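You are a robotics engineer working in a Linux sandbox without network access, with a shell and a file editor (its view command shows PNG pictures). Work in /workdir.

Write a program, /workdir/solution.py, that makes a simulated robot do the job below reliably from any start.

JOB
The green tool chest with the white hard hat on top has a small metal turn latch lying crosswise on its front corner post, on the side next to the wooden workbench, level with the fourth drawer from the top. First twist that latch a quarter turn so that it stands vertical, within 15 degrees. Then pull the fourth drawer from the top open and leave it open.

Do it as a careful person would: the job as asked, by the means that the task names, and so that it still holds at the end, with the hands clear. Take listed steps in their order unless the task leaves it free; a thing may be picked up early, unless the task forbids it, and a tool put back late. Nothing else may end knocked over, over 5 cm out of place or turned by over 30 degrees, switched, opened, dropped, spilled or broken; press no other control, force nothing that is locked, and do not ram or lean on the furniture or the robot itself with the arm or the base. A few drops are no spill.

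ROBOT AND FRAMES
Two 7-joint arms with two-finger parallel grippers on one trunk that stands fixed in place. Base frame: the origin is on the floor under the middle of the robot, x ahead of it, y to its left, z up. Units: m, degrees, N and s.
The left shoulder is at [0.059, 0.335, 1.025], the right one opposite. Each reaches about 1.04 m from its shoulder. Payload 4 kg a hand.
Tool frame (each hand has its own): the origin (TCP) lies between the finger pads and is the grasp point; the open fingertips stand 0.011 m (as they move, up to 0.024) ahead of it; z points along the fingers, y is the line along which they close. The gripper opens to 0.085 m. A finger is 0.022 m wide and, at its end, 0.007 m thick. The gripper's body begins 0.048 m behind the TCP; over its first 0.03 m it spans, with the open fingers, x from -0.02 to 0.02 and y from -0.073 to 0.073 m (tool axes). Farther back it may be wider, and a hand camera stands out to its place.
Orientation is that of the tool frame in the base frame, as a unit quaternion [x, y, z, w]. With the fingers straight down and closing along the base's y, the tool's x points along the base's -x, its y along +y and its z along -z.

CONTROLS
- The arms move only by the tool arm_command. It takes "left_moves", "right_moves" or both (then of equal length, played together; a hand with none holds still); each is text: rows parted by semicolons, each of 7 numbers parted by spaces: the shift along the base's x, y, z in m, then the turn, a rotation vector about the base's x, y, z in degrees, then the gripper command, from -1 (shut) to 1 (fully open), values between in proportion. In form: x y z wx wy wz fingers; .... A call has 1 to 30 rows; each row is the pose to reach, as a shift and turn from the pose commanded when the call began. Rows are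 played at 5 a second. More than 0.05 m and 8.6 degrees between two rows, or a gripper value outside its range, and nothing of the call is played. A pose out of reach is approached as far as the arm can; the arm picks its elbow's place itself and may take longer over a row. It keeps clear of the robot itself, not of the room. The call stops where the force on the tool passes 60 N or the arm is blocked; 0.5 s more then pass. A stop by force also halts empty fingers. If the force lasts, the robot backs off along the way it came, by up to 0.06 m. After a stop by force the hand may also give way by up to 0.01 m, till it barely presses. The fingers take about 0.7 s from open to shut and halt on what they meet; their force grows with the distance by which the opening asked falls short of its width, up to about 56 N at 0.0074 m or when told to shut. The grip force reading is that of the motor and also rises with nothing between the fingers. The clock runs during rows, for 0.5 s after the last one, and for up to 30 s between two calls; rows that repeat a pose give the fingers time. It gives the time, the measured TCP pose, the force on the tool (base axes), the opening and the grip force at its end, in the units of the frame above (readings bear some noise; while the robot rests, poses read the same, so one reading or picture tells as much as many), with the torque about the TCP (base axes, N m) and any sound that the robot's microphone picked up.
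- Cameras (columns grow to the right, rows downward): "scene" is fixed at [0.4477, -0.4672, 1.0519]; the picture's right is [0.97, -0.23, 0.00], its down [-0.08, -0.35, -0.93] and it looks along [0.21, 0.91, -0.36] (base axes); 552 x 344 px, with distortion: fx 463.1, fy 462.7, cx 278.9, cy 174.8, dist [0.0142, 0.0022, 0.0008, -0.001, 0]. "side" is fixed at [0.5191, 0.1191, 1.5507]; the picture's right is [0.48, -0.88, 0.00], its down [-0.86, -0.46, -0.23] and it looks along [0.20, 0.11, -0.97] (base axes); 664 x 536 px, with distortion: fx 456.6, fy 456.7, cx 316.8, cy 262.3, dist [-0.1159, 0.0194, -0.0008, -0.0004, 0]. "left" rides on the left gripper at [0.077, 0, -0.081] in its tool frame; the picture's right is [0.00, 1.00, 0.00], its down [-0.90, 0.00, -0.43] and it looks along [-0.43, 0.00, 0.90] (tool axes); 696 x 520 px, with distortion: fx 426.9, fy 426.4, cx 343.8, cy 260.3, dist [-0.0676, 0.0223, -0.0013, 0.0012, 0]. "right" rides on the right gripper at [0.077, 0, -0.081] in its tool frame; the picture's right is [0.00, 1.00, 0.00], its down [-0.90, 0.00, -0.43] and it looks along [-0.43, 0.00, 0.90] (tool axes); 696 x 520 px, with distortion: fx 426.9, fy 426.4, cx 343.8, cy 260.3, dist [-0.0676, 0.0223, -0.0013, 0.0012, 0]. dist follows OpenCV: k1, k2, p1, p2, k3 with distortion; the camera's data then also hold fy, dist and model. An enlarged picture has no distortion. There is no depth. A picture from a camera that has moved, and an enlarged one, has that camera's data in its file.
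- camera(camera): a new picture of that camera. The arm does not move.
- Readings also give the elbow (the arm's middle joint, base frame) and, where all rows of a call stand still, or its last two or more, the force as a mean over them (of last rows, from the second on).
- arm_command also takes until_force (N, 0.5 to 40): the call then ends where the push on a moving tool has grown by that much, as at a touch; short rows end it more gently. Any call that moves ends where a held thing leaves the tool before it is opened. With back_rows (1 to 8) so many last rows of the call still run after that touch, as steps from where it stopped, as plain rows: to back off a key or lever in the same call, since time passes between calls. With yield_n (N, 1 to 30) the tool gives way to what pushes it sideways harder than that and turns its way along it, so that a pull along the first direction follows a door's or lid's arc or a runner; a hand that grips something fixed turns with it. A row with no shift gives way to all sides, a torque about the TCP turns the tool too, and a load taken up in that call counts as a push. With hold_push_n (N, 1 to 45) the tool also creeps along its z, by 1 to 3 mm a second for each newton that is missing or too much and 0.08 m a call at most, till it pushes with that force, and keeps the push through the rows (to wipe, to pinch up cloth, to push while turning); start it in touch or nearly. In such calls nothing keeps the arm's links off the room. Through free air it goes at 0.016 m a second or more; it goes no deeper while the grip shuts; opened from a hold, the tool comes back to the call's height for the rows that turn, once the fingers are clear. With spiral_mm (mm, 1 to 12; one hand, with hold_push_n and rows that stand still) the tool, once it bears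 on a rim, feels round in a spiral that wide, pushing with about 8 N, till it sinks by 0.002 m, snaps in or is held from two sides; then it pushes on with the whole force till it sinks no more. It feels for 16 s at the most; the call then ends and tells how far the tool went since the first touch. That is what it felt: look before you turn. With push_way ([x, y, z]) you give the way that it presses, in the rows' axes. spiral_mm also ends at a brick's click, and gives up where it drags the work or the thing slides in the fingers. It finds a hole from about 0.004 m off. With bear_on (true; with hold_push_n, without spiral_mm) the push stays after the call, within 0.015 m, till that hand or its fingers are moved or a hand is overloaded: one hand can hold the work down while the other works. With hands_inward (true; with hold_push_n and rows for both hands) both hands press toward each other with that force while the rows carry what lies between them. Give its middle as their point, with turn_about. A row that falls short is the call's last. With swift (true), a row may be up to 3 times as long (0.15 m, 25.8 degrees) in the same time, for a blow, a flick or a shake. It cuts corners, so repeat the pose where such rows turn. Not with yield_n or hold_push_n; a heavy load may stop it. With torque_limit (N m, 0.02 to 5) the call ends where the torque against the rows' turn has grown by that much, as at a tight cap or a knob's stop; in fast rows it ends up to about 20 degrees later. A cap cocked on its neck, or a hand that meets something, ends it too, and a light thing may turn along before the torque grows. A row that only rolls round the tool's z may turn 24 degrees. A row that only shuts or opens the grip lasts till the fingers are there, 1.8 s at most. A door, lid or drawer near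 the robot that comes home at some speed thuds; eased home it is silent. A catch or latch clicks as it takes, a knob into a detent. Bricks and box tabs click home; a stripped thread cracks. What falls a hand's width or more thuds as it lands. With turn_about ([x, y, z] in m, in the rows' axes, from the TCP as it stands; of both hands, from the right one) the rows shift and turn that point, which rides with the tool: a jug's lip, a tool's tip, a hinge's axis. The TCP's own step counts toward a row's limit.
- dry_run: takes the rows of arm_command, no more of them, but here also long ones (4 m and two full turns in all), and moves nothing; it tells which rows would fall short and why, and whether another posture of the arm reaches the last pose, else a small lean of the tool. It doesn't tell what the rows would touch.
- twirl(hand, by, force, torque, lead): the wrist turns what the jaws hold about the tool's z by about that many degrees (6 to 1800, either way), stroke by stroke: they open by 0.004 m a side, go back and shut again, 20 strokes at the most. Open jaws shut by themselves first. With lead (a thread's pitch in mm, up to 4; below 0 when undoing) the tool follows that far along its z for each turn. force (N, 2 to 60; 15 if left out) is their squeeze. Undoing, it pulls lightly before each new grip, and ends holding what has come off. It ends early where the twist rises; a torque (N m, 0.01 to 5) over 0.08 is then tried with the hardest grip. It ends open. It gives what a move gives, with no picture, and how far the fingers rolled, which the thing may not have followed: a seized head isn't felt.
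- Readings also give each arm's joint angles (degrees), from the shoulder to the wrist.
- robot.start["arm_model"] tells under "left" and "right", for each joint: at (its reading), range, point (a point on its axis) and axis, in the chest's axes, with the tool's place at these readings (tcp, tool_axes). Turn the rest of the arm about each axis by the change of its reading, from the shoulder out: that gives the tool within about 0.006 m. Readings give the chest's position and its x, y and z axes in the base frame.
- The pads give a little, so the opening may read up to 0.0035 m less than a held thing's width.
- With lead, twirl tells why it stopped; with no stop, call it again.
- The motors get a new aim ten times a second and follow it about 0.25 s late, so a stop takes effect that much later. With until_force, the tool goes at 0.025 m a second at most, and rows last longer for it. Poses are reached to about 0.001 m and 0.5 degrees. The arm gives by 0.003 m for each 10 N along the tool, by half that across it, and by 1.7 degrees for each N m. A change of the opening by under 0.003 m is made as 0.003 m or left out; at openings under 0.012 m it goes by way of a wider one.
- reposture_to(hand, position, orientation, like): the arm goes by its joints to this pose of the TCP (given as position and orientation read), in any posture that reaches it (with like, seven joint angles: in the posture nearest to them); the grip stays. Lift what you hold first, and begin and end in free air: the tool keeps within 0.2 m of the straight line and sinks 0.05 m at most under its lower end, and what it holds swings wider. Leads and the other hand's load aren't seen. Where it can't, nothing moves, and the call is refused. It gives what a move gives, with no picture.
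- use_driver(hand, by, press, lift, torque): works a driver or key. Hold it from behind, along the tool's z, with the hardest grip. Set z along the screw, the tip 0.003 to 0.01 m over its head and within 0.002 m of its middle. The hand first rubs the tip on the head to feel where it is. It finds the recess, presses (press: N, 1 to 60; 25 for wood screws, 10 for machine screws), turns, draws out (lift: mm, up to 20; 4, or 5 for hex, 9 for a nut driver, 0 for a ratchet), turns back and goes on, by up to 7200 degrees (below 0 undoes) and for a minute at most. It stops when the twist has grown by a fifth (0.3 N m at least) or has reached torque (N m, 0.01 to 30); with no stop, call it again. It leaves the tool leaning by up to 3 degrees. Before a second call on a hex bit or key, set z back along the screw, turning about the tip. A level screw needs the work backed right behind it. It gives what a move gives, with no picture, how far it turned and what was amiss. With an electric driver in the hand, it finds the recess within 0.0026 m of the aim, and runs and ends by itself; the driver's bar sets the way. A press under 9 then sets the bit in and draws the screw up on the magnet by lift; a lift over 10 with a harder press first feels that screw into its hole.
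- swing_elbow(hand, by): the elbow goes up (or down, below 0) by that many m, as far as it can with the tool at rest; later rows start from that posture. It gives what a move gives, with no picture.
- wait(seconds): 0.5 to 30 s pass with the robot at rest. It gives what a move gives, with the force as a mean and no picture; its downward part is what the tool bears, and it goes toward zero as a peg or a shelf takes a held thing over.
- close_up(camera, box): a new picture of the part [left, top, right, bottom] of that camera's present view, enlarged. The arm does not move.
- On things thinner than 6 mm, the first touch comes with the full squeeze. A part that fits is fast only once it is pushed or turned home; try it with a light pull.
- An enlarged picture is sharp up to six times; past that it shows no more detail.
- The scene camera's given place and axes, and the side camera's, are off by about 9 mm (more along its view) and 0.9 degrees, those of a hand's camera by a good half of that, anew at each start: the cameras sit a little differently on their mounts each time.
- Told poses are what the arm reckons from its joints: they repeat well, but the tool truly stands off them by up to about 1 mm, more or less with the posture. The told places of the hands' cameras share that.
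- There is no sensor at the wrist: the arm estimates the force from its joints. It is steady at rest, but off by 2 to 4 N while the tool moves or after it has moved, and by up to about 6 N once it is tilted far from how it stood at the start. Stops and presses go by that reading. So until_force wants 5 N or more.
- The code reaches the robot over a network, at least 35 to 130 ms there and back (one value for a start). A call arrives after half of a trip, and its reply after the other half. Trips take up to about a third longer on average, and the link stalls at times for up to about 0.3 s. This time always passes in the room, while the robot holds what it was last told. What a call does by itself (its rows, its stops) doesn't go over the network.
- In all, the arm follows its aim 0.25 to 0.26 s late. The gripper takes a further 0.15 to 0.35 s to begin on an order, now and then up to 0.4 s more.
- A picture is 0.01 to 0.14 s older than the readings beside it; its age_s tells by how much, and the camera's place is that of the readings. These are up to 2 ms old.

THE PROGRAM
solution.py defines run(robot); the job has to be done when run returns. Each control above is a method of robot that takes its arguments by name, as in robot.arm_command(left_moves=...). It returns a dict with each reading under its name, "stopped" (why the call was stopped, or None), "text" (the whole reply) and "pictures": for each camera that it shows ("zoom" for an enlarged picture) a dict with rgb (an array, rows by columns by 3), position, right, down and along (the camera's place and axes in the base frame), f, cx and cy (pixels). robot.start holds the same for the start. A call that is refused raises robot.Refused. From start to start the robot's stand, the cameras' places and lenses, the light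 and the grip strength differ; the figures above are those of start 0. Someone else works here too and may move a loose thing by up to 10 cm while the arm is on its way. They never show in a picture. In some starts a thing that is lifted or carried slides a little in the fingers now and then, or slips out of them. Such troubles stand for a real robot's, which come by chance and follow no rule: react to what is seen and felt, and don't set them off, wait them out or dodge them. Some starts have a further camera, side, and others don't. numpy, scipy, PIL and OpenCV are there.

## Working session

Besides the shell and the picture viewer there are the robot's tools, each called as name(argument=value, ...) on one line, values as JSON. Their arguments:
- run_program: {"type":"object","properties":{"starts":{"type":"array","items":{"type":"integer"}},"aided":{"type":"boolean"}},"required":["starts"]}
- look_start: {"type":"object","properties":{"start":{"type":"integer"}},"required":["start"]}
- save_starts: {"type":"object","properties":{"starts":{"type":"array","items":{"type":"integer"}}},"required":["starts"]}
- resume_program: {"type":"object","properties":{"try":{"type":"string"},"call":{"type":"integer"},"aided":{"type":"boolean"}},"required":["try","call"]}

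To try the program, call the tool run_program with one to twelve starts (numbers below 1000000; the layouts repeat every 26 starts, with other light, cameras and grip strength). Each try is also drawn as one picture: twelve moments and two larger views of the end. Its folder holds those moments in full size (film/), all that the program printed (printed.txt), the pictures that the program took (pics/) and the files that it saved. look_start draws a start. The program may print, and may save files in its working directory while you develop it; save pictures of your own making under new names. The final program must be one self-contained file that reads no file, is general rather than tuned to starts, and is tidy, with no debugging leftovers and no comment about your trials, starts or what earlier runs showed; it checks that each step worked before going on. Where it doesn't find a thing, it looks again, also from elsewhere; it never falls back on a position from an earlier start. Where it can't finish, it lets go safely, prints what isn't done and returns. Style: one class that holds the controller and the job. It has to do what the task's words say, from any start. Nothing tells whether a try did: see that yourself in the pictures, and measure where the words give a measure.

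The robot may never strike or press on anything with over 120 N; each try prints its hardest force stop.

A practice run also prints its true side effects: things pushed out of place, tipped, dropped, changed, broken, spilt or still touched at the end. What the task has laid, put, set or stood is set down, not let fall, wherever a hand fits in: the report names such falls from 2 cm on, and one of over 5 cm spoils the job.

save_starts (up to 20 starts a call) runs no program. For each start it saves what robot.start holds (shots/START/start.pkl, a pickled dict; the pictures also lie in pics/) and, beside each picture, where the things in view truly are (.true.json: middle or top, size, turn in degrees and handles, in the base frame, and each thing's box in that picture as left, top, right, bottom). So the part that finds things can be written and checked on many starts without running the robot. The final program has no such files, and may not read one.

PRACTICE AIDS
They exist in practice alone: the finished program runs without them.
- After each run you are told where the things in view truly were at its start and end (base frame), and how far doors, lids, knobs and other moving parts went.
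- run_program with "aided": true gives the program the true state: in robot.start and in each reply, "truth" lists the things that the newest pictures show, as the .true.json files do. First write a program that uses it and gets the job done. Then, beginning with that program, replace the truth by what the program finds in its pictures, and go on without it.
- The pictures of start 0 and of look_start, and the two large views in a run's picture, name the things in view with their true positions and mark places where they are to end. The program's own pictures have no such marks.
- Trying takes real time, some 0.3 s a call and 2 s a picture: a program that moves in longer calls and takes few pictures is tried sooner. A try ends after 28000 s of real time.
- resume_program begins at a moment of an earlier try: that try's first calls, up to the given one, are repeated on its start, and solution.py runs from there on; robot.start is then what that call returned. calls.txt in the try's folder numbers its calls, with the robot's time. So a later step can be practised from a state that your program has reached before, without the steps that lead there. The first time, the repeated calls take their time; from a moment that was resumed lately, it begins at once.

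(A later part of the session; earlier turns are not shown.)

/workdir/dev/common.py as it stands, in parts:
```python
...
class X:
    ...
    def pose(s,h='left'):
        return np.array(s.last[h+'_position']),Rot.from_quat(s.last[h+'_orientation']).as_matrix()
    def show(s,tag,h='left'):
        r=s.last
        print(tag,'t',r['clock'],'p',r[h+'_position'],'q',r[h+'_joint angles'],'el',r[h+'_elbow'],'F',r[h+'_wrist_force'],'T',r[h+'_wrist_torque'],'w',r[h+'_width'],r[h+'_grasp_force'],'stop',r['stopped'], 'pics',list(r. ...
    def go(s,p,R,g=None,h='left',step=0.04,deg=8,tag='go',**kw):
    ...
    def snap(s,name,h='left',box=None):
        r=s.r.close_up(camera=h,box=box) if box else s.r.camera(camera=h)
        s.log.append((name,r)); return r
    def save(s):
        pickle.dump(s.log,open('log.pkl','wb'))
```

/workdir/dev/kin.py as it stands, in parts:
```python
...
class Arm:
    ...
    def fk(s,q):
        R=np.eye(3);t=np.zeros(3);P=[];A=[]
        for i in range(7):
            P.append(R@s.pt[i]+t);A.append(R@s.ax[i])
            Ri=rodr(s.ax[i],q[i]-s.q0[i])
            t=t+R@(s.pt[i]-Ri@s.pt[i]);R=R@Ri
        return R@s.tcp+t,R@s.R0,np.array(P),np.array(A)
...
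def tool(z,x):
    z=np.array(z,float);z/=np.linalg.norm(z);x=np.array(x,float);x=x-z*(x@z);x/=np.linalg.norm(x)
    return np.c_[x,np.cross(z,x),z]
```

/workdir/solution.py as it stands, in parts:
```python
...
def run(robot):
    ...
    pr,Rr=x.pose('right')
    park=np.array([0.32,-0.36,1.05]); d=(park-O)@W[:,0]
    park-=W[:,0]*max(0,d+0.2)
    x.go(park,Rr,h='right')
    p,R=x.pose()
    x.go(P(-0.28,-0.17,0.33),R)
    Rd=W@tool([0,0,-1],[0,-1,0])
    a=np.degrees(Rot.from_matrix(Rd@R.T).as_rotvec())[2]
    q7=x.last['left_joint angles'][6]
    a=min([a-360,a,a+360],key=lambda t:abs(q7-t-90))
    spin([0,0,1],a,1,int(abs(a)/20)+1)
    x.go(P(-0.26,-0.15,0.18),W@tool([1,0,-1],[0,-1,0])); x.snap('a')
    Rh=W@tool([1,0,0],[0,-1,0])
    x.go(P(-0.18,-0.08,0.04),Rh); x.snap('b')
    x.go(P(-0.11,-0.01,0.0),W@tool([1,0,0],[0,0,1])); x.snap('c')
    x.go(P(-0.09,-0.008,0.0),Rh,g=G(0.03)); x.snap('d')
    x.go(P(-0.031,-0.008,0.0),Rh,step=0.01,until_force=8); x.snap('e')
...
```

run_program(starts=[0,5], aided=true)

```text
start 0: the program ran to its end; ended at 53 s after 50 calls; force stops 0; side effects: none; picture: runs/005_start0/film.png
truly, at the start (base frame, m): turn bolt of the tool chest middle [0.884, 0.495, 0.585], turned to 0.0 degrees (shut 0.0, open 90.0); fourth tool chest drawer middle [1.026, 0.18, 0.592], slid to 0.0 (shut 0.0, open 0.375); new nine-volt battery middle [0.52, 0.72, 0.888], turned -180.0 degrees; smoke alarm test button middle [0.622, 0.74, 0.92], slid to -0.0 (shut 0.0, open 0.003); smoke alarm middle [0.65, 0.74, 0.898], turned 0.0 degrees
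truly, at the end (base frame, m): turn bolt of the tool chest middle [0.884, 0.495, 0.585], turned to 0.0 degrees (shut 0.0, open 90.0); fourth tool chest drawer middle [1.026, 0.18, 0.592], slid to 0.0 (shut 0.0, open 0.375); top tool chest drawer middle [1.026, 0.18, 0.872], slid to 0.0 (shut 0.0, open 0.375); second tool chest drawer middle [1.026, 0.18, 0.779], slid to 0.0 (shut 0.0, open 0.375); third tool chest drawer middle [1.026, 0.18, 0.685], slid to 0.0 (shut 0.0, open 0.375); old nine-volt battery middle [0.678, 0.74, 0.91], turned 0.0 degrees; smoke alarm middle [0.65, 0.74, 0.898], turned 0.0 degrees; hard hat middle [1.12, 0.32, 1.03], turned -110.0 degrees
truly, parts that move: turn bolt of the tool chest turns from 0 (shut) to 90 (open) degrees: 0 at the start, 0 to 0 on the way, 0 at the end; fourth tool chest drawer slides from 0 (shut) to 375 (open) mm: 0 at the start, 0 to 0 on the way, 0 at the end; smoke alarm test button slides from 0 (shut) to 3 (open) mm: -0 at the start, -0 to -0 on the way, -0 at the end; top tool chest drawer slides from 0 (shut) to 375 (open) mm: 0 at the start, 0 to 0 on the way, 0 at the end; second tool chest drawer slides from 0 (shut) to 375 (open) mm: 0 at the start, 0 to 0 on the way, 0 at the end; third tool chest drawer slides from 0 (shut) to 375 (open) mm: 0 at the start, 0 to 0 on the way, 0 at the end; moisture meter button slides from 0 (shut) to 3 (open) mm: -0 at the start, -0 to -0 on the way, -0 at the end; voltage tester button slides from 0 (shut) to 3 (open) mm: -0 at the start, -0 to -0 on the way, -0 at the end
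 so far: 13', 'stopped in row 6 (left hand): the arm was blocked (upper arm on something outside); the commanded pose is now the measured one']
shift t 42.4 p [0.6873, 0.4416, 0.9226] q [-59.9, 100.2, -89.1, 126.0, 173.7, 73.5, 31.2] el [0.2581, 0.6951, 0.956] F [-0.4, 2.4, 0.2] T [-0.22, 0.08, -0.56] w 0.0 44.9 stop stopped in row 3 (left hand): the arm was blocked (upper arm on something outside); the commanded pose is now the measured one pics []
   truth  [('turn bolt ', 0.0), ('fourth too', 0.0), ('top tool c', 0.0)] ["left joints allow a turn about the tool's z of: [160.0, -240.0]", 'the left upper arm leant on something, up to 65 N', 'hardest press of base, trunk or arm so far: 73 N', 'stops so far: 14', 'stopped in row 3 (left hand): the arm was blocked (upper arm on something outside); the commanded pose is now the measured one']
shift t 44.5 p [0.6873, 0.4413, 0.9229] q [-59.9, 100.2, -89.1, 126.0, 173.8, 73.5, 31.1] el [0.2581, 0.6951, 0.956] F [0.1, 2.4, 0.1] T [-0.22, 0.09, -0.56] w 0.0504 0.0 stop None pics []
   truth  [('turn bolt ', 0.0), ('fourth too', 0.0), ('top tool c', 0.0)] ["left joints allow a turn about the tool's z of: [160.0, -240.0]", 'hardest press of base, trunk or arm so far: 73 N', 'stops so far: 14']
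shift t 45.7 p [0.6467, 0.4417, 0.9223] q [-62.7, 100.9, -88.1, 133.1, 174.7, 77.8, 30.8] el [0.2399, 0.704, 0.952] F [-1.4, 2.6, 1.4] T [-0.22, 0.2, -0.55] w 0.0504 0.1 stop None pics []
   truth  [('turn bolt ', 0.0), ('fourth too', 0.0)] ["left joints allow a turn about the tool's z of: [160.0, -240.0]", 'hardest press of base, trunk or arm so far: 73 N', 'stops so far: 14']
go t 47.3 p [0.6582, 0.4258, 0.8372] q [-57.2, 101.8, -89.9, 126.1, 158.4, 80.3, 26.3] el [0.274, 0.684, 0.9451] F [-2.0, 2.5, -0.1] T [-0.42, -0.17, -0.37] w 0.0852 0.0 stop stopped in row 5 (left hand): the arm was blocked (upper arm on something outside); the commanded pose is now the measured one pics []
go t 49.7 p [0.7302, 0.3895, 0.7455] q [-23.4, 91.3, -98.1, 46.4, 96.7, 94.9, 67.5] el [0.4409, 0.5091, 1.0212] F [-1.1, 0.6, 0.3] T [-0.25, -0.1, 0.09] w 0.0852 0.0 stop None pics []
go t 51.1 p [0.7298, 0.4784, 0.7437] q [-28.7, 91.3, -98.6, 40.6, 96.9, 94.4, 78.6] el [0.4229, 0.5431, 1.0221] F [-0.1, -0.7, -0.7] T [-0.07, -0.09, 0.1] w 0.0852 0.3 stop None pics []
go t 52.8 p [0.7298, 0.3098, 0.8352] q [-15.3, 84.0, -100.6, 43.3, 93.9, 101.9, 61.5] el [0.4599, 0.453, 1.075] F [-1.8, 1.4, -0.9] T [-0.29, -0.28, 0.0] w 0.0852 0.1 stop None pics []

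start 5: the program ran to its end; ended at 60 s after 50 calls; force stops 0; side effects: none; picture: runs/005_start5/film.png
truly, at the start (base frame, m): turn bolt of the tool chest middle [0.693, -0.134, 0.585], turned to 0.0 degrees (shut 0.0, open 90.0); fourth tool chest drawer middle [0.57, -0.457, 0.592], slid to 0.0 (shut 0.0, open 0.375); top tool chest drawer middle [0.57, -0.457, 0.872], slid to 0.0 (shut 0.0, open 0.375); second tool chest drawer middle [0.57, -0.457, 0.779], slid to 0.0 (shut 0.0, open 0.375); new nine-volt battery middle [0.594, 0.283, 0.888], turned 135.0 degrees; smoke alarm middle [0.7, 0.205, 0.898], turned -45.0 degrees; third tool chest drawer middle [0.57, -0.457, 0.685], slid to 0.0 (shut 0.0, open 0.375); caulking gun middle [0.518, -0.628, 0.983], turned 143.0 degrees; moisture meter middle [0.858, 0.08, 0.893], turned -133.0 degrees; caulking gun trigger middle [0.582, -0.648, 0.981], turned to -0.0 degrees (shut 0.0, open 22.0); hard hat middle [0.735, -0.424, 1.03], turned -155.0 degrees
truly, at the end (base frame, m): turn bolt of the tool chest middle [0.702, -0.124, 0.571], turned to 90.0 degrees (shut 0.0, open 90.0); fourth tool chest drawer middle [0.465, -0.352, 0.592], slid to 0.1487 (shut 0.0, open 0.375); top tool chest drawer middle [0.57, -0.457, 0.872], slid to 0.0 (shut 0.0, open 0.375); second tool chest drawer middle [0.57, -0.457, 0.779], slid to 0.0 (shut 0.0, open 0.375); third tool chest drawer middle [0.57, -0.457, 0.685], slid to 0.0 (shut 0.0, open 0.375); caulking gun middle [0.518, -0.628, 0.983], turned 143.0 degrees; smoke alarm middle [0.7, 0.205, 0.898], turned -45.0 degrees; hard hat middle [0.735, -0.424, 1.03], turned -155.0 degrees
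truly, parts that move: turn bolt of the tool chest turns from 0 (shut) to 90 (open) degrees: 0 at the start, 0 to 90 on the way, 90 at the end; fourth tool chest drawer slides from 0 (shut) to 375 (open) mm: 0 at the start, 0 to 148.7 on the way, 148.7 at the end; top tool chest drawer slides from 0 (shut) to 375 (open) mm: 0 at the start, 0 to 0 on the way, 0 at the end; second tool chest drawer slides from 0 (shut) to 375 (open) mm: 0 at the start, 0 to 0 on the way, 0 at the end; third tool chest drawer slides from 0 (shut) to 375 (open) mm: 0 at the start, 0 to 0 on the way, 0 at the end; caulking gun trigger turns from 0 (shut) to 22 (open) degrees: -0 at the start, -0 to -0 on the way, -0 at the end; fifth tool chest drawer slides from 0 (shut) to 375 (open) mm: 0 at the start, 0 to 0 on the way, 0 at the end
 92.9] el [0.3751, 0.0648, 0.938] F [0.9, -2.9, 0.9] T [-0.16, -0.46, -0.22] w 0.0233 53.5 stop None pics []
   truth  [('turn bolt ', 90.0), ('fourth too', 0.099), ('third tool', 0.0), ('second too', 0.0), ('fifth tool', 0.0), ('top tool c', 0.0)] ["left joints allow a turn about the tool's z of: [120.0, -320.0]", 'hardest press of base, trunk or arm so far: 61 N', 'stops so far: 1']
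shift t 48.3 p [0.4999, -0.0914, 0.6356] q [40.7, 103.7, -1.3, 96.6, 5.3, -111.1, 93.1] el [0.3739, 0.0679, 0.9249] F [2.0, -3.3, -0.5] T [-0.91, -1.1, -0.38] w 0.0233 53.3 stop None pics []
   truth  [('turn bolt ', 90.0), ('fourth too', 0.1487), ('third tool', 0.0), ('top tool c', 0.0), ('second too', 0.0), ('fifth tool', 0.0)] ["left joints allow a turn about the tool's z of: [120.0, -320.0]", 'hardest press of base, trunk or arm so far: 61 N', 'stops so far: 1']
shift t 50.1 p [0.4995, -0.0907, 0.6361] q [40.6, 102.9, -1.3, 97.8, 5.3, -110.4, 93.1] el [0.375, 0.0671, 0.9309] F [1.4, 0.0, 0.0] T [-0.11, -0.41, -0.32] w 0.0499 0.0 stop None pics []
   truth  [('turn bolt ', 90.0), ('fourth too', 0.1487), ('third tool', 0.0), ('top tool c', 0.0), ('second too', 0.0), ('fifth tool', 0.0)] ["left joints allow a turn about the tool's z of: [120.0, -320.0]", 'hardest press of base, trunk or arm so far: 61 N', 'stops so far: 1']
shift t 51.2 p [0.4708, -0.0622, 0.6366] q [38.9, 105.2, -2.2, 102.8, 7.7, -117.4, 95.7] el [0.3791, 0.0792, 0.9149] F [2.0, 0.1, 1.0] T [0.1, -0.28, -0.22] w 0.0499 0.1 stop None pics []
   truth  [('turn bolt ', 90.0), ('fourth too', 0.1487), ('top tool c', 0.0), ('third tool', 0.0), ('second too', 0.0)] ["left joints allow a turn about the tool's z of: [120.0, -320.0]", 'hardest press of base, trunk or arm so far: 61 N', 'stops so far: 1']
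go t 53.3 p [0.4628, -0.0545, 0.7446] q [41.7, 53.2, -1.2, 126.7, 1.7, -45.1, 91.4] el [0.315, 0.11, 1.2769] F [0.0, 0.4, -1.5] T [-0.24, -0.28, -0.29] w 0.0847 0.0 stop None pics []
go t 55.7 p [0.5079, -0.0996, 0.7445] q [43.0, 60.1, -1.4, 65.1, 1.3, 54.9, 90.8] el [0.3302, 0.0849, 1.235] F [-0.5, -0.4, -0.1] T [-0.02, 0.0, -0.04] w 0.0847 0.0 stop None pics []
go t 57.9 p [0.572, -0.0367, 0.7455] q [35.4, 60.9, -0.3, 62.9, 0.5, 56.0, 98.9] el [0.363, 0.1209, 1.23] F [-0.2, -0.8, 0.6] T [0.09, -0.01, -0.03] w 0.0847 0.1 stop None pics []
go t 59.5 p [0.4519, -0.1564, 0.8346] q [51.0, 53.7, -0.5, 60.7, 0.8, 65.7, 83.2] el [0.278, 0.07, 1.2741] F [0.4, 0.9, -0.9] T [-0.16, -0.1, -0.19] w 0.0847 0.2 stop None pics []
```

```bash
cd /workdir; grep -v "^   truth" runs/005_start0/printed.txt | head -12 | cut -c1-330; echo; cut -c1-300 runs/005_start5/printed.txt | sed 's/"left joints allow[^"]*"//'
```

```text
go t 3.8 p [0.32, -0.3598, 1.05] q [49.3, -10.9, 47.4, 112.4, 8.1, 75.1, 175.5] el [0.017, -0.392, 1.4391] F [0.4, -0.6, -0.6] T [-0.06, 0.23, -0.14] w 0.0852 0.0 stop None pics []
go t 6.0 p [0.6152, 0.3385, 0.9146] q [10.9, 40.3, 21.8, 74.5, -14.8, 68.0, -168.1] el [0.33, 0.284, 1.344] F [-1.2, 2.6, -1.9] T [-0.53, -0.18, 0.08] w 0.0852 0.2 stop None pics []
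spin t 10.8 p [0.6151, 0.3393, 0.9153] q [-31.0, 59.6, -73.8, 72.3, 56.3, 86.0, 54.6] el [0.3629, 0.5239, 1.243] F [-1.7, 0.6, -1.7] T [-0.11, -0.34, 0.03] w 0.0852 0.0 stop None pics []
go t 13.2 p [0.635, 0.3583, 0.7655] q [-47.6, 81.2, -69.7, 122.1, 142.7, 62.8, -5.3] el [0.3331, 0.643, 1.095] F [-0.9, 1.5, -0.3] T [-0.28, -0.21, -0.1] w 0.0852 0.1 stop None pics []
go t 14.7 p [0.6561, 0.3785, 0.7286] q [-53.7, 99.4, -69.3, 121.3, 167.6, 67.7, 0.3] el [0.2979, 0.671, 0.9619] F [-1.4, 1.2, 0.3] T [-0.21, -0.09, -0.16] w 0.0852 0.1 stop stopped in row 3 (left hand): the arm was blocked (upper arm on something outside); the commanded pose is now the measured one pics []
go t 16.6 p [0.6743, 0.386, 0.7323] q [-55.4, 99.3, -67.7, 118.5, 172.4, 61.6, -6.1] el [0.2879, 0.678, 0.962] F [-1.0, 2.2, 0.3] T [-0.3, 0.02, -0.41] w 0.0852 0.2 stop stopped in row 3 (left hand): the arm was blocked (upper arm on something outside); the commanded pose is now the measured one pics []
go t 18.0 p [0.6841, 0.3943, 0.7322] q [-56.6, 101.9, -69.0, 116.8, 174.7, 60.4, -1.9] el [0.279, 0.68, 0.9441] F [-1.8, 2.5, 0.4] T [-0.19, -0.08, -0.44] w 0.0296 0.2 stop stopped in row 1 (left hand): the arm was blocked (upper arm on something outside); the commanded pose is now the measured one pics []
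go t 19.1 p [0.6919, 0.3994, 0.7448] q [-56.8, 101.9, -70.4, 116.4, 175.0, 60.4, 0.7] el [0.2779, 0.6809, 0.9441] F [-2.1, 1.4, 1.0] T [-0.15, -0.03, -0.25] w 0.03 0.1 stop stopped in row 1 (left hand): the arm was blocked (upper arm on something outside); the commanded pose is now the measured one pics []
shift t 21.1 p [0.6918, 0.3995, 0.7446] q [-56.8, 101.9, -70.4, 116.4, 175.0, 60.5, 0.7] el [0.2779, 0.6809, 0.9441] F [-2.1, 2.1, 1.2] T [-0.18, 0.02, -0.33] w 0.0016 0.0 stop None pics []
spin t 23.1 p [0.6963, 0.4121, 0.7583] q [-56.5, 100.5, -70.5, 116.7, 175.5, 62.7, 2.4] el [0.2811, 0.6808, 0.954] F [-1.8, 2.2, -0.8] T [-0.29, -0.19, -0.47] w 0.0016 0.2 stop stopped in row 1 (left hand): the arm was blocked (upper arm on something outside); the commanded pose is now the measured one pics []
w t 24.3 p [0.6964, 0.4123, 0.7585] q [-56.5, 100.5, -70.6, 116.7, 175.5, 62.7, 2.4] el [0.2811, 0.6808, 0.954] F [-1.7, 2.3, -0.8] T [-0.3, -0.17, -0.48] w 0.0016 0.1 stop None pics []
spin t 25.4 p [0.7022, 0.4185, 0.7736] q [-56.6, 101.9, -73.1, 116.8, 176.3, 65.1, 7.4] el [0.2791, 0.68, 0.944] F [-2.0, 1.7, 0.6] T [-0.18, 0.06, -0.29] w 0.0016 0.1 stop stopped in row 1 (left hand): the arm was blocked (upper arm on something outside); the commanded pose is now the measured one pics []

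go t 1.6 p [0.2596, -0.2991, 1.0501] q [101.4, 35.3, 139.4, 119.0, -22.2, 89.0, -136.0] el [0.0279, -0.0849, 1.366] F [1.4, 1.1, 0.9] T [-0.13, -0.03, 0.07] w 0.0852 0.0 stop None pics []
go t 3.7 p [0.3926, -0.0533, 0.9139] q [41.9, 34.3, -11.5, 85.0, 7.3, 61.4, 125.2] el [0.2389, 0.1758, 1.373] F [-0.4, 0.1, 0.2] T [0.03, -0.18, -0.04] w 0.0852 0.1 stop None pics []
spin t 4.9 p [0.3922, -0.0543, 0.9144] q [64.4, 34.7, 25.2, 86.0, -15.9, 62.8, 99.0] el [0.1699, 0.1139, 1.3689] F [-0.2, -0.2, 0.2] T [0.09, -0.07, -0.21] w 0.0852 0.0 stop None pics []
   truth  [('turn bolt ', 0.0), ('fourth too', 0.0), ('top tool c', 0.0), ('second too', 0.0)] []
go t 7.5 p [0.4199, -0.0536, 0.7643] q [40.5, 50.3, -9.7, 132.5, -8.8, -47.8, 100.1] el [0.309, 0.1239, 1.2952] F [1.1, 2.1, 0.8] T [-0.28, -0.04, -0.38] w 0.0852 0.1 stop None pics []
go t 9.5 p [0.5259, -0.0613, 0.6261] q [34.7, 104.3, 0.1, 95.4, 11.0, -109.7, 93.7] el [0.398, 0.102, 0.921] F [0.5, 1.3, 0.5] T [-0.1, -0.25, -0.22] w 0.0852 0.1 stop None pics []
go t 12.6 p [0.5719, -0.0859, 0.609] q [24.1, 105.6, -8.6, 84.2, 25.5, -95.8, 48.3] el [0.4319, 0.1689, 0.9121] F [0.1, 2.1, -1.5] T [-0.15, -0.67, -0.21] w 0.0852 0.0 stop stopped in row 9 (left hand): the arm was blocked (upper arm on something outside); the commanded pose is now the measured one 
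go t 15.4 p [0.6407, -0.0738, 0.5854] q [31.9, 107.4, 6.9, 72.0, 11.1, -90.8, 83.6] el [0.4039, 0.1231, 0.898] F [0.1, 2.3, 0.7] T [0.15, -0.24, -0.4] w 0.0295 0.0 stop None pics []
go t 18.4 p [0.6817, -0.1165, 0.5856] q [33.0, 108.2, 6.4, 60.4, 10.2, -79.9, 82.1] el [0.3979, 0.1173, 0.8928] F [0.8, 2.5, -1.0] T [0.01, -0.36, -0.3] w 0.0295 0.0 stop None pics []
shift t 20.3 p [0.6822, -0.1161, 0.5851] q [33.0, 108.3, 6.4, 60.2, 10.2, -79.9, 82.0] el [0.3979, 0.117, 0.892] F [0.9, 2.4, -0.9] T [-0.05, -0.37, -0.28] w 0.006 24.0 stop None pics []
   truth  [('turn bolt ', 0.0), ('fourth too', 0.0), ('third tool', 0.0), ('fifth tool', 0.0), ('top tool c', 0.0), ('second too', 0.0)] [, 'hardest press of base, trunk or arm so far: 61 N', 'stops so far: 1']
spin t 22.1 p [0.683, -0.1155, 0.581] q [37.5, 109.5, 14.5, 59.4, 2.6, -80.2, 105.4] el [0.3781, 0.0931, 0.8832] F [0.2, 2.6, 3.1] T [-0.01, 0.01, -0.32] w 0.006 24.1 stop None pics []
   truth  [('turn bolt ', 29.3), ('fourth too', 0.0), ('third tool', 0.0), ('fifth tool', 0.0), ('top tool c', 0.0), ('second too', 0.0)] [, 'hardest press of base, trunk or arm so far: 61 N', 'stops so far: 1']
w t 23.2 p [0.683, -0.1155, 0.581] q [37.5, 109.5, 14.5, 59.4, 2.6, -80.2, 105.4] el [0.3781, 0.0931, 0.8832] F [0.7, 2.8, 3.4] T [0.0, -0.03, -0.28] w 0.006 24.0 stop None pics []
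spin t 25.0 p [0.6851, -0.1135, 0.5781] q [41.8, 111.3, 22.9, 58.6, -5.2, -79.9, 129.2] el [0.3549, 0.0741, 0.8691] F [1.6, 3.1, 2.8] T [-0.21, -0.23, -0.3] w 0.006 24.3 stop None pics []
   truth  [('turn bolt ', 59.3), ('fourth too', 0.0), ('third tool', 0.0), ('fifth tool', 0.0), ('top tool c', 0.0), ('second too', 0.0)] [, 'hardest press of base, trunk or arm so far: 61 N', 'stops so far: 1']
w t 26.1 p [0.6851, -0.1136, 0.5781] q [41.8, 111.3, 22.8, 58.7, -5.2, -79.9, 129.2] el [0.3551, 0.074, 0.8701] F [1.6, 3.2, 3.1] T [-0.21, -0.24, -0.26] w 0.006 24.2 stop None pics []
spin t 27.8 p [0.6878, -0.1108, 0.577] q [45.7, 113.4, 31.3, 58.2, -12.7, -78.8, 152.9] el [0.333, 0.059, 0.854] F [-0.9, 0.4, 2.5] T [-0.47, -0.38, -0.05] w 0.006 24.3 stop None pics []
   truth  [('turn bolt ', 89.2), ('fourth too', 0.0), ('third tool', 0.0), ('top tool c', 0.0), ('fifth tool', 0.0), ('second too', 0.0)] [, 'hardest press of base, trunk or arm so far: 61 N', 'stops so far: 1']
w t 28.9 p [0.6878, -0.1108, 0.577] q [45.8, 113.4, 31.3, 58.3, -12.8, -78.8, 152.9] el [0.333, 0.059, 0.854] F [-1.1, 0.4, 2.4] T [-0.46, -0.4, -0.03] w 0.006 23.7 stop None pics []
spin t 31.2 p [0.6878, -0.1108, 0.5768] q [46.2, 113.6, 31.8, 58.3, -13.7, -78.6, 155.1] el [0.3298, 0.0571, 0.853] F [0.1, 1.0, 1.5] T [-0.66, 0.23, -0.11] w 0.0067 31.6 stop stopped in row 5 (left hand): the torque grew by the amount asked; the commanded pose is now the measured one pics []
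   truth  [('turn bolt ', 90.0), ('fourth too', 0.0), ('third tool', 0.0), ('top tool c', 0.0), ('fifth tool', 0.0), ('second too', 0.0)] [, 'hardest press of base, trunk or arm so far: 61 N', 'stops so far: 1', 'stopped in row 5 (left 
shift t 33.0 p [0.6879, -0.1108, 0.5769] q [46.4, 113.6, 32.1, 58.5, -13.9, -78.5, 155.9] el [0.3302, 0.0561, 0.8529] F [0.9, 2.0, -1.0] T [-0.27, -0.38, -0.33] w 0.0252 0.1 stop None pics []
   truth  [('turn bolt ', 90.0), ('fourth too', 0.0), ('third tool', 0.0), ('top tool c', 0.0), ('fifth tool', 0.0), ('second too', 0.0)] [, 'hardest press of base, trunk or arm so far: 61 N', 'stops so far: 1']
shift t 34.5 p [0.6378, -0.0611, 0.5772] q [48.6, 113.6, 31.0, 72.5, -15.0, -91.2, 153.6] el [0.3191, 0.0461, 0.853] F [1.7, 1.1, -0.2] T [-0.05, -0.25, -0.25] w 0.0252 0.1 stop None pics []
   truth  [('turn bolt ', 90.0), ('fourth too', 0.0), ('top tool c', 0.0), ('third tool', 0.0), ('fifth tool', 0.0), ('second too', 0.0)] [, 'hardest press of base, trunk or arm so far: 61 N', 'stops so far: 1']
go t 37.5 p [0.5551, -0.1467, 0.6369] q [41.2, 100.7, -2.3, 85.9, 4.0, -96.7, 92.5] el [0.3752, 0.062, 0.9469] F [1.2, 1.6, -0.8] T [-0.01, -0.27, -0.38] w 0.0504 0.0 stop None pics []
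go t 41.0 p [0.6048, -0.1965, 0.6357] q [41.2, 100.6, -2.9, 73.1, 4.4, -83.5, 92.5] el [0.375, 0.0609, 0.9478] F [-1.3, 2.2, -0.2] T [-0.08, -0.37, 0.0] w 0.0504 0.1 stop None pics []
shift t 43.0 p [0.6048, -0.1966, 0.6358] q [41.2, 101.0, -2.7, 72.6, 4.6, -84.0, 92.2] el [0.3741, 0.062, 0.9439] F [-0.9, -0.5, -0.1] T [-0.36, -0.56, -0.36] w 0.0235 53.8 stop None pics []
   truth  [('turn bolt ', 90.0), ('fourth too', 0.0), ('third tool', 0.0), ('second too', 0.0), ('fifth tool', 0.0), ('top tool c', 0.0)] [, 'hardest press of base, trunk or arm so far: 61 N', 'stops so far: 1']
shift t 44.8 p [0.5701, -0.162, 0.6357] q [40.9, 100.9, -2.4, 81.7, 4.8, -93.1, 92.6] el [0.3758, 0.0629, 0.9459] F [2.0, -3.4, -0.1] T [-0.85, -1.02, -0.42] w 0.0233 54.0 stop None pics []
   truth  [('turn bolt ', 90.0), ('fourth too', 0.0489), ('third tool', 0.0), ('second too', 0.0), ('fifth tool', 0.0), ('top tool c', 0.0)] [, 'hardest press of base, trunk or arm so far: 61 N', 'stops so far: 1']
shift t 46.5 p [0.5348, -0.1267, 0.6357] q [40.8, 101.9, -1.8, 89.6, 5.0, -102.2, 92.9] el [0.3751, 0.0648, 0.938] F [0.9, -2.9, 0.9] T [-0.16, -0.46, -0.22] w 0.0233 53.5 stop None pics []
   truth  [('turn bolt ', 90.0), ('fourth too', 0.099), ('third tool', 0.0), ('second too', 0.0), ('fifth tool', 0.0), ('top tool c', 0.0)] [, 'hardest press of base, trunk or arm so far: 61 N', 'stops so far: 1']
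shift t 48.3 p [0.4999, -0.0914, 0.6356] q [40.7, 103.7, -1.3, 96.6, 5.3, -111.1, 93.1] el [0.3739, 0.0679, 0.9249] F [2.0, -3.3, -0.5] T [-0.91, -1.1, -0.38] w 0.0233 53.3 stop None pics []
   truth  [('turn bolt ', 90.0), ('fourth too', 0.1487), ('third tool', 0.0), ('top tool c', 0.0), ('second too', 0.0), ('fifth tool', 0.0)] [, 'hardest press of base, trunk or arm so far: 61 N', 'stops so far: 1']
shift t 50.1 p [0.4995, -0.0907, 0.6361] q [40.6, 102.9, -1.3, 97.8, 5.3, -110.4, 93.1] el [0.375, 0.0671, 0.9309] F [1.4, 0.0, 0.0] T [-0.11, -0.41, -0.32] w 0.0499 0.0 stop None pics []
   truth  [('turn bolt ', 90.0), ('fourth too', 0.1487), ('third tool', 0.0), ('top tool c', 0.0), ('second too', 0.0), ('fifth tool', 0.0)] [, 'hardest press of base, trunk or arm so far: 61 N', 'stops so far: 1']
shift t 51.2 p [0.4708, -0.0622, 0.6366] q [38.9, 105.2, -2.2, 102.8, 7.7, -117.4, 95.7] el [0.3791, 0.0792, 0.9149] F [2.0, 0.1, 1.0] T [0.1, -0.28, -0.22] w 0.0499 0.1 stop None pics []
   truth  [('turn bolt ', 90.0), ('fourth too', 0.1487), ('top tool c', 0.0), ('third tool', 0.0), ('second too', 0.0)] [, 'hardest press of base, trunk or arm so far: 61 N', 'stops so far: 1']
go t 53.3 p [0.4628, -0.0545, 0.7446] q [41.7, 53.2, -1.2, 126.7, 1.7, -45.1, 91.4] el [0.315, 0.11, 1.2769] F [0.0, 0.4, -1.5] T [-0.24, -0.28, -0.29] w 0.0847 0.0 stop None pics []
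go t 55.7 p [0.5079, -0.0996, 0.7445] q [43.0, 60.1, -1.4, 65.1, 1.3, 54.9, 90.8] el [0.3302, 0.0849, 1.235] F [-0.5, -0.4, -0.1] T [-0.02, 0.0, -0.04] w 0.0847 0.0 stop None pics []
go t 57.9 p [0.572, -0.0367, 0.7455] q [35.4, 60.9, -0.3, 62.9, 0.5, 56.0, 98.9] el [0.363, 0.1209, 1.23] F [-0.2, -0.8, 0.6] T [0.09, -0.01, -0.03] w 0.0847 0.1 stop None pics []
go t 59.5 p [0.4519, -0.1564, 0.8346] q [51.0, 53.7, -0.5, 60.7, 0.8, 65.7, 83.2] el [0.278, 0.07, 1.2741] F [0.4, 0.9, -0.9] T [-0.16, -0.1, -0.19] w 0.0847 0.2 stop None pics []
```

View /workdir/runs/005_start5/film.png

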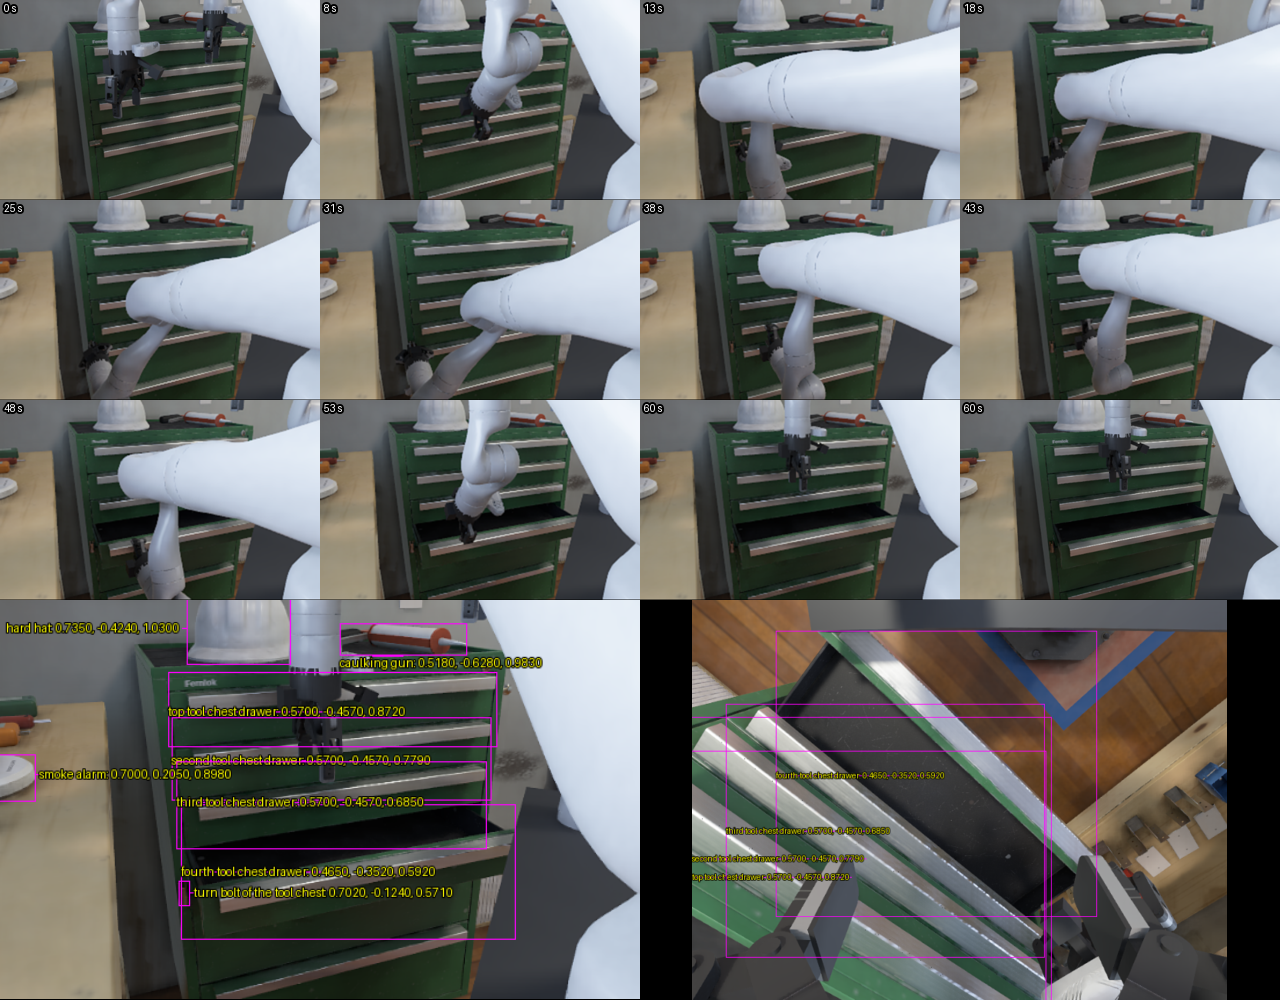

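```bash
cd /workdir; cat >> dev/kin.py <<'E'
def swivel_ik(a,p,Rt,elbow,q):
    q=q.copy()
    for it in range(200):
        x,R,P,A=a.fk(q)
        e=np.r_[p-x,0.3*Rot.from_matrix(Rt@R.T).as_rotvec()]
        J=np.vstack([np.cross(A,x-P).T,0.3*A.T])
        d=J.T@np.linalg.solve(J@J.T+1e-5*np.eye(6),e)
        n=np.linalg.svd(J)[2][-1]
        v=np.cross(A[:3],P[3]-P[:3]).T@n[:3]
        k=(elbow-P[3])@v/(v@v+1e-3)
        d=d+0.5*k*n
        if np.abs(d).max()<1e-5:break
        d*=min(1,0.2/np.abs(d).max())
        q=q+d
    return q,np.linalg.norm(e)
E
cat > dev/e3.py <<'E'
def run(robot):
    x=X(robot)
    b=[t for t in robot.start['truth'] if t['name'].startswith('turn bolt')][0]
    ax=np.array(b['axis']);yaw=np.arctan2(ax[1],ax[0])
    W=Rot.from_euler('z',yaw).as_matrix(); O=np.array(b['pivot'])
    P=lambda *v: O+W@np.array(v)
    A=x.arm['left']
    def rep(p,R,el,q7=None,q6=None):
        q=np.radians(x.last['left_joint angles'])
        q0=q.copy()
        if q7 is not None:q[6]=np.radians(q7)
        if q6 is not None:q[5]=np.radians(q6);q[4]=0
        q,e=swivel_ik(A,p,R,el,q)
        print('want',np.degrees(q).round(1),e,A.fk(q)[2][3].round(3))
        print('  path',[(W.T@(A.fk(q0+(q-q0)*t)[0]-O)).round(2).tolist() for t in (0.25,0.5,0.75)])
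        try:
            x.last=robot.reposture_to(hand='left',position=p.tolist(),orientation=Rot.from_matrix(R).as_quat().tolist(),like=np.degrees(q).tolist())
            x.show('rep');print([l for l in x.last['text'].split('\n') if not l.startswith(('left_','right_','chest','clock'))])
            print('  err',(x.pose()[0]-p).round(4),np.degrees(Rot.from_matrix(x.pose()[1]@R.T).as_rotvec()).round(2),'fk',(A.fk(np.radians(x.last['left_joint angles']))[0]-x.pose()[0]).round(4))
        except robot.Refused as e: print('refused',e)
    pr,Rr=x.pose('right')
    park=np.array([0.32,-0.36,1.05]); d=(park-O)@W[:,0]
    park-=W[:,0]*max(0,d+0.2)
    x.go(park,Rr,h='right')
    p,R=x.pose()
    x.go(P(-0.28,-0.17,0.33),R)
    r=robot.dry_run(left_moves='0 0 -0.1 0 0 30 1');print(r)
    r=robot.dry_run(left_moves='0.9 0 -0.1 0 0 30 1');print(r['text'])
    Rd=W@tool([0,0,-1],[0,-1,0])
    rep(P(-0.28,-0.17,0.33),Rd,P(-0.6,-0.25,0.7),q7=90)
    rep(P(-0.26,-0.15,0.18),W@tool([1,0,-1],[0,-1,0]),P(-0.5,-0.25,0.7),q6=-40); x.snap('a')
    Rh=W@tool([1,0,0],[0,-1,0])
    rep(P(-0.18,-0.08,0.04),Rh,P(-0.45,-0.2,0.3)); x.snap('b')
    rep(P(-0.11,-0.01,0.0),W@tool([1,0,0],[0,0,1]),P(-0.45,-0.18,0.3),q7=-20); x.snap('c')
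    rep(P(-0.11,-0.01,0.0),W@tool([1,0,0],[0,0,-1]),P(-0.45,-0.18,0.3),q7=150); x.snap('c')
    rep(P(-0.11,-0.01,0.0),Rh,P(-0.45,-0.18,0.3),q7=70); x.snap('c')
    x.last=robot.swing_elbow(hand='left',by=-0.02);x.show('swing');print(x.last['text'])
    x.last=robot.swing_elbow(hand='left',by=0.02);x.show('swing')
    x.save()
E
cat dev/kin.py dev/common.py dev/e3.py > solution.py
```

```text
(no output)
```

run_program(starts=[0,2], aided=true)

```text
start 0: the program ran to its end; ended at 55 s after 17 calls; force stops 0; side effects: none; picture: runs/006_start0/film.png
truly, at the start (base frame, m): turn bolt of the tool chest middle [0.884, 0.495, 0.585], turned to 0.0 degrees (shut 0.0, open 90.0); fourth tool chest drawer middle [1.026, 0.18, 0.592], slid to 0.0 (shut 0.0, open 0.375); new nine-volt battery middle [0.52, 0.72, 0.888], turned -180.0 degrees; smoke alarm test button middle [0.622, 0.74, 0.92], slid to -0.0 (shut 0.0, open 0.003); smoke alarm middle [0.65, 0.74, 0.898], turned 0.0 degrees
truly, at the end (base frame, m): turn bolt of the tool chest middle [0.884, 0.495, 0.585], turned to 0.0 degrees (shut 0.0, open 90.0); fourth tool chest drawer middle [1.026, 0.18, 0.592], slid to 0.0 (shut 0.0, open 0.375); joist hanger middle [0.737, 0.758, 0.318], turned -6.0 degrees; joist hanger middle [0.864, 0.756, 0.318], turned 3.0 degrees; smoke alarm middle [0.65, 0.74, 0.898], turned 0.0 degrees; third tool chest drawer middle [1.026, 0.18, 0.685], slid to 0.0 (shut 0.0, open 0.375); old nine-volt battery middle [0.678, 0.74, 0.91], turned 0.0 degrees; moisture meter middle [0.85, 0.764, 0.893], turned -88.0 degrees; joist hanger middle [0.612, 0.757, 0.318], turned -5.0 degrees; fifth tool chest drawer middle [1.02, 0.18, 0.433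], slid to 0.0 (shut 0.0, open 0.375); voltage tester middle [0.949, 0.748, 0.89], turned -95.0 degrees; moisture meter button middle [0.849, 0.794, 0.91], slid to -0.0 (shut 0.0, open 0.003); smoke alarm test button middle [0.622, 0.74, 0.92], slid to -0.0 (shut 0.0, open 0.003); second tool chest drawer middle [1.026, 0.18, 0.779], slid to 0.0 (shut 0.0, open 0.375)
truly, parts that move: turn bolt of the tool chest turns from 0 (shut) to 90 (open) degrees: 0 at the start, 0 to 0 on the way, 0 at the end; fourth tool chest drawer slides from 0 (shut) to 375 (open) mm: 0 at the start, 0 to 0 on the way, 0 at the end; smoke alarm test button slides from 0 (shut) to 3 (open) mm: -0 at the start, -0 to -0 on the way, -0 at the end; top tool chest drawer slides from 0 (shut) to 375 (open) mm: 0 at the start, 0 to 0 on the way, 0 at the end; second tool chest drawer slides from 0 (shut) to 375 (open) mm: 0 at the start, 0 to 0 on the way, 0 at the end; third tool chest drawer slides from 0 (shut) to 375 (open) mm: 0 at the start, 0 to 0 on the way, 0 at the end; fifth tool chest drawer slides from 0 (shut) to 375 (open) mm: 0 at the start, 0 to 0 on the way, 0 at the end; moisture meter button slides from 0 (shut) to 3 (open) mm: -0 at the start, -0 to -0 on the way, -0 at the end
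] w 0.0852 0.1 stop None pics []
[]
  err [-0.0001  0.0005 -0.0007] [-0.11  0.11  0.  ] fk [-0.0005 -0.0008 -0.0008]
want [ -1.3 112.9  34.1  64.3 -11.6 -84.3 -30.7] 5.914611137906769e-11 [0.446 0.345 0.858]
  path [[-0.16, -0.06, 0.03], [-0.14, -0.04, 0.02], [-0.13, -0.02, 0.01]]
rep t 37.1 p [0.7845, 0.4987, 0.5852] q [-0.9, 113.0, 34.5, 64.4, -12.1, -84.4, -30.7] el [0.4459, 0.343, 0.857] F [-2.5, 4.9, -0.7] T [-0.19, -0.03, -0.81] w 0.0852 0.2 stop None pics []
[]
  err [-0.0005 -0.0003  0.0002] [0.24 0.   0.08] fk [ 0.0006 -0.0008  0.0007]
want [ -1.3 112.9  34.1  64.3 -11.6 -84.4 149.3] 1.901662217436403e-10 [0.446 0.345 0.858]
  path [[-0.11, -0.01, 0.0], [-0.11, -0.01, 0.0], [-0.11, -0.01, 0.0]]
rep t 47.1 p [0.785, 0.499, 0.5853] q [-0.3, 113.7, 36.0, 64.1, -13.6, -84.2, 147.7] el [0.4441, 0.3379, 0.8519] F [-1.5, 2.4, 0.2] T [-0.22, 0.22, -0.45] w 0.0852 0.1 stop None pics []
[]
  err [0.     0.     0.0003] [-0.08 -0.16 -0.08] fk [-0.0004  0.0005 -0.0002]
want [ -1.3 112.9  34.1  64.3 -11.6 -84.3  59.3] 4.956837055266895e-11 [0.446 0.345 0.858]
  path [[-0.11, -0.01, 0.0], [-0.11, -0.01, -0.0], [-0.11, -0.01, -0.0]]
rep t 52.5 p [0.7847, 0.4986, 0.5849] q [-1.3, 112.8, 33.9, 64.5, -11.4, -84.4, 59.6] el [0.4459, 0.3449, 0.8591] F [-1.5, 3.2, 1.8] T [-0.1, 0.31, -0.61] w 0.0852 0.0 stop None pics []
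[]
  err [-0.0003 -0.0004 -0.0001] [ 0.11  0.11 -0.  ] fk [-0.0004  0.0002 -0.0002]
swing t 53.8 p [0.7848, 0.4989, 0.585] q [3.3, 115.7, 42.2, 64.7, -19.6, -82.5, 52.9] el [0.4371, 0.315, 0.838] F [-2.6, 2.1, 1.1] T [-0.11, 0.19, -0.36] w 0.0852 0.0 stop None pics []
clock: 53.8
left_position: [0.7848, 0.4989, 0.585]
left_orientation: [-0.5, 0.502, -0.498, 0.5]
left_wrist_force: [-2.6, 2.1, 1.1]
left_wrist_torque: [-0.11, 0.19, -0.36]
left_width: 0.0852
left_grasp_force: 0.0
left_joint angles: [3.3, 115.7, 42.2, 64.7, -19.6, -82.5, 52.9]
left_elbow: [0.4371, 0.315, 0.838]
right_position: [0.32, -0.3597, 1.05]
right_orientation: [0.0, 1.0, 0.0, 0.0]
right_wrist_force: [0.3, -0.1, -0.2]
right_wrist_torque: [-0.07, 0.2, -0.22]
right_width: 0.0852
right_grasp_force: 0.0
right_joint angles: [49.1, -10.7, 47.1, 112.3, 8.1, 75.2, 175.4]
right_elbow: [0.0171, -0.3912, 1.439]
chest position: [-0.0001, 0.0, 1.0247]
chest axes: [[1.0, 0.0, 0.0], [0.0, 1.0, 0.0], [0.0, 0.0, 1.0]]
swing t 55.0 p [0.7851, 0.4991, 0.5855] q [0.8, 114.1, 37.8, 64.5, -15.2, -83.6, 56.5] el [0.443, 0.3309, 0.8499] F [-2.3, 2.5, 1.0] T [-0.11, 0.16, -0.5] w 0.0852 0.1 stop None pics []

start 2: the program ran to its end; ended at 42 s after 17 calls; force stops 0; side effects: none; picture: runs/006_start2/film.png
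truly, at the start (base frame, m): turn bolt of the tool chest middle [0.693, -0.204, 0.585], turned to 0.0 degrees (shut 0.0, open 90.0); fourth tool chest drawer middle [0.57, -0.528, 0.592], slid to 0.0 (shut 0.0, open 0.375); top tool chest drawer middle [0.57, -0.528, 0.872], slid to 0.0 (shut 0.0, open 0.375); second tool chest drawer middle [0.57, -0.528, 0.779], slid to 0.0 (shut 0.0, open 0.375); third tool chest drawer middle [0.57, -0.528, 0.685], slid to 0.0 (shut 0.0, open 0.375); new nine-volt battery middle [0.594, 0.212, 0.888], turned 135.0 degrees; smoke alarm test button middle [0.68, 0.154, 0.92], slid to -0.0 (shut 0.0, open 0.003); smoke alarm middle [0.7, 0.134, 0.898], turned -45.0 degrees; caulking gun middle [0.518, -0.698, 0.983], turned 143.0 degrees; old nine-volt battery middle [0.72, 0.115, 0.91], turned -45.0 degrees; hard hat middle [0.735, -0.495, 1.03], turned -155.0 degrees; laser measure middle [0.481, 0.382, 0.894], turned -135.0 degrees
truly, at the end (base frame, m): turn bolt of the tool chest middle [0.693, -0.204, 0.585], turned to 0.0 degrees (shut 0.0, open 90.0); fourth tool chest drawer middle [0.57, -0.528, 0.592], slid to 0.0 (shut 0.0, open 0.375); top tool chest drawer middle [0.57, -0.528, 0.872], slid to 0.0 (shut 0.0, open 0.375); joist hanger middle [0.774, 0.085, 0.318], turned -51.0 degrees; joist hanger middle [0.862, -0.006, 0.318], turned -42.0 degrees; third tool chest drawer middle [0.57, -0.528, 0.685], slid to 0.0 (shut 0.0, open 0.375); smoke alarm middle [0.7, 0.134, 0.898], turned -45.0 degrees; old nine-volt battery middle [0.72, 0.115, 0.91], turned -45.0 degrees; moisture meter middle [0.858, 0.009, 0.893], turned -133.0 degrees; joist hanger middle [0.685, 0.173, 0.318], turned -50.0 degrees; fifth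 tool chest drawer middle [0.566, -0.523, 0.433], slid to 0.0 (shut 0.0, open 0.375); second tool chest drawer middle [0.57, -0.528, 0.779], slid to 0.0 (shut 0.0, open 0.375); voltage tester middle [0.917, -0.071, 0.89], turned -140.0 degrees; smoke alarm test button middle [0.68, 0.154, 0.92], slid to -0.0 (shut 0.0, open 0.003); caulking gun middle [0.518, -0.698, 0.983], turned 143.0 degrees
truly, parts that move: turn bolt of the tool chest turns from 0 (shut) to 90 (open) degrees: 0 at the start, 0 to 0 on the way, 0 at the end; fourth tool chest drawer slides from 0 (shut) to 375 (open) mm: 0 at the start, 0 to 0 on the way, 0 at the end; top tool chest drawer slides from 0 (shut) to 375 (open) mm: 0 at the start, 0 to 0 on the way, 0 at the end; second tool chest drawer slides from 0 (shut) to 375 (open) mm: 0 at the start, 0 to 0 on the way, 0 at the end; third tool chest drawer slides from 0 (shut) to 375 (open) mm: 0 at the start, 0 to 0 on the way, 0 at the end; smoke alarm test button slides from 0 (shut) to 3 (open) mm: -0 at the start, -0 to -0 on the way, -0 at the end; fifth tool chest drawer slides from 0 (shut) to 375 (open) mm: 0 at the start, 0 to 0 on the way, 0 at the end
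p None pics []
[]
  err [ 0.0003  0.0007 -0.0005] [ 0.01  0.18 -0.1 ] fk [-0.0002  0.0002 -0.0006]
want [ 57.5 112.8  33.1  69.6 -23.  -82.7 -30. ] 1.3054192633155625e-10 [0.273 0.008 0.859]
  path [[-0.16, -0.06, 0.03], [-0.14, -0.04, 0.02], [-0.13, -0.02, 0.01]]
rep t 24.8 p [0.6251, -0.1311, 0.5845] q [56.2, 112.2, 31.1, 69.5, -21.1, -83.3, -28.5] el [0.281, 0.0109, 0.8628] F [-3.3, 1.6, -0.1] T [-0.22, 0.45, 0.22] w 0.0853 0.1 stop None pics []
[]
  err [-0.      0.0002 -0.0005] [-0.    0.   -0.08] fk [-0.0002  0.0002 -0.0007]
want [ 57.5 112.8  33.   69.6 -23.  -82.7 150.1] 1.1364714642285961e-10 [0.273 0.008 0.859]
  path [[-0.11, -0.01, -0.0], [-0.11, -0.01, -0.0], [-0.11, -0.01, -0.0]]
rep t 34.6 p [0.6255, -0.1311, 0.585] q [58.0, 113.1, 34.1, 69.7, -23.7, -82.3, 148.9] el [0.27, 0.006, 0.8571] F [-2.4, 0.6, -0.2] T [-0.35, 0.39, 0.14] w 0.0853 0.0 stop None pics []
[]
  err [0.0004 0.0002 0.    ] [ 0.    0.   -0.08] fk [ 0.0001  0.0005 -0.0004]
want [ 57.5 112.8  33.   69.6 -23.  -82.7  60.1] 1.2527468675579128e-10 [0.273 0.008 0.859]
  path [[-0.11, -0.01, -0.0], [-0.11, -0.01, -0.0], [-0.11, -0.01, -0.0]]
rep t 39.9 p [0.6249, -0.1311, 0.5854] q [56.7, 112.4, 31.9, 69.6, -21.9, -83.2, 60.9] el [0.2779, 0.0089, 0.861] F [-2.2, 0.1, 0.3] T [-0.24, 0.34, 0.21] w 0.0853 0.0 stop None pics []
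[]
  err [-0.0002  0.0002  0.0004] [-0.17  0.19 -0.03] fk [ 0.0002  0.0003 -0.0002]
swing t 41.2 p [0.6246, -0.1309, 0.5851] q [62.2, 115.7, 40.4, 69.8, -30.1, -79.7, 53.7] el [0.242, 0.0, 0.838] F [-3.1, 0.4, 0.4] T [-0.24, 0.5, 0.29] w 0.0853 0.0 stop None pics []
clock: 41.2
left_position: [0.6246, -0.1309, 0.5851]
left_orientation: [0.271, -0.653, 0.653, -0.27]
left_wrist_force: [-3.1, 0.4, 0.4]
left_wrist_torque: [-0.24, 0.5, 0.29]
left_width: 0.0853
left_grasp_force: 0.0
left_joint angles: [62.2, 115.7, 40.4, 69.8, -30.1, -79.7, 53.7]
left_elbow: [0.242, 0.0, 0.838]
right_position: [0.294, -0.3347, 1.0493]
right_orientation: [0.001, 1.0, 0.0, 0.0]
right_wrist_force: [-0.7, 0.6, 0.8]
right_wrist_torque: [-0.16, -0.04, -0.04]
right_width: 0.0853
right_grasp_force: 0.0
right_joint angles: [-15.6, -9.4, -11.6, 114.1, -1.9, 75.2, -175.4]
right_elbow: [-0.009, -0.3159, 1.4402]
chest position: [0.0, 0.0001, 1.0248]
chest axes: [[1.0, 0.0, 0.0], [0.0, 1.0, 0.0], [0.0, 0.0, 1.0]]
swing t 42.3 p [0.625, -0.131, 0.5854] q [59.1, 113.7, 35.6, 69.7, -25.5, -81.8, 57.8] el [0.2628, 0.0039, 0.852] F [-1.2, 0.6, 0.2] T [-0.17, 0.38, -0.04] w 0.0853 0.0 stop None pics []
```

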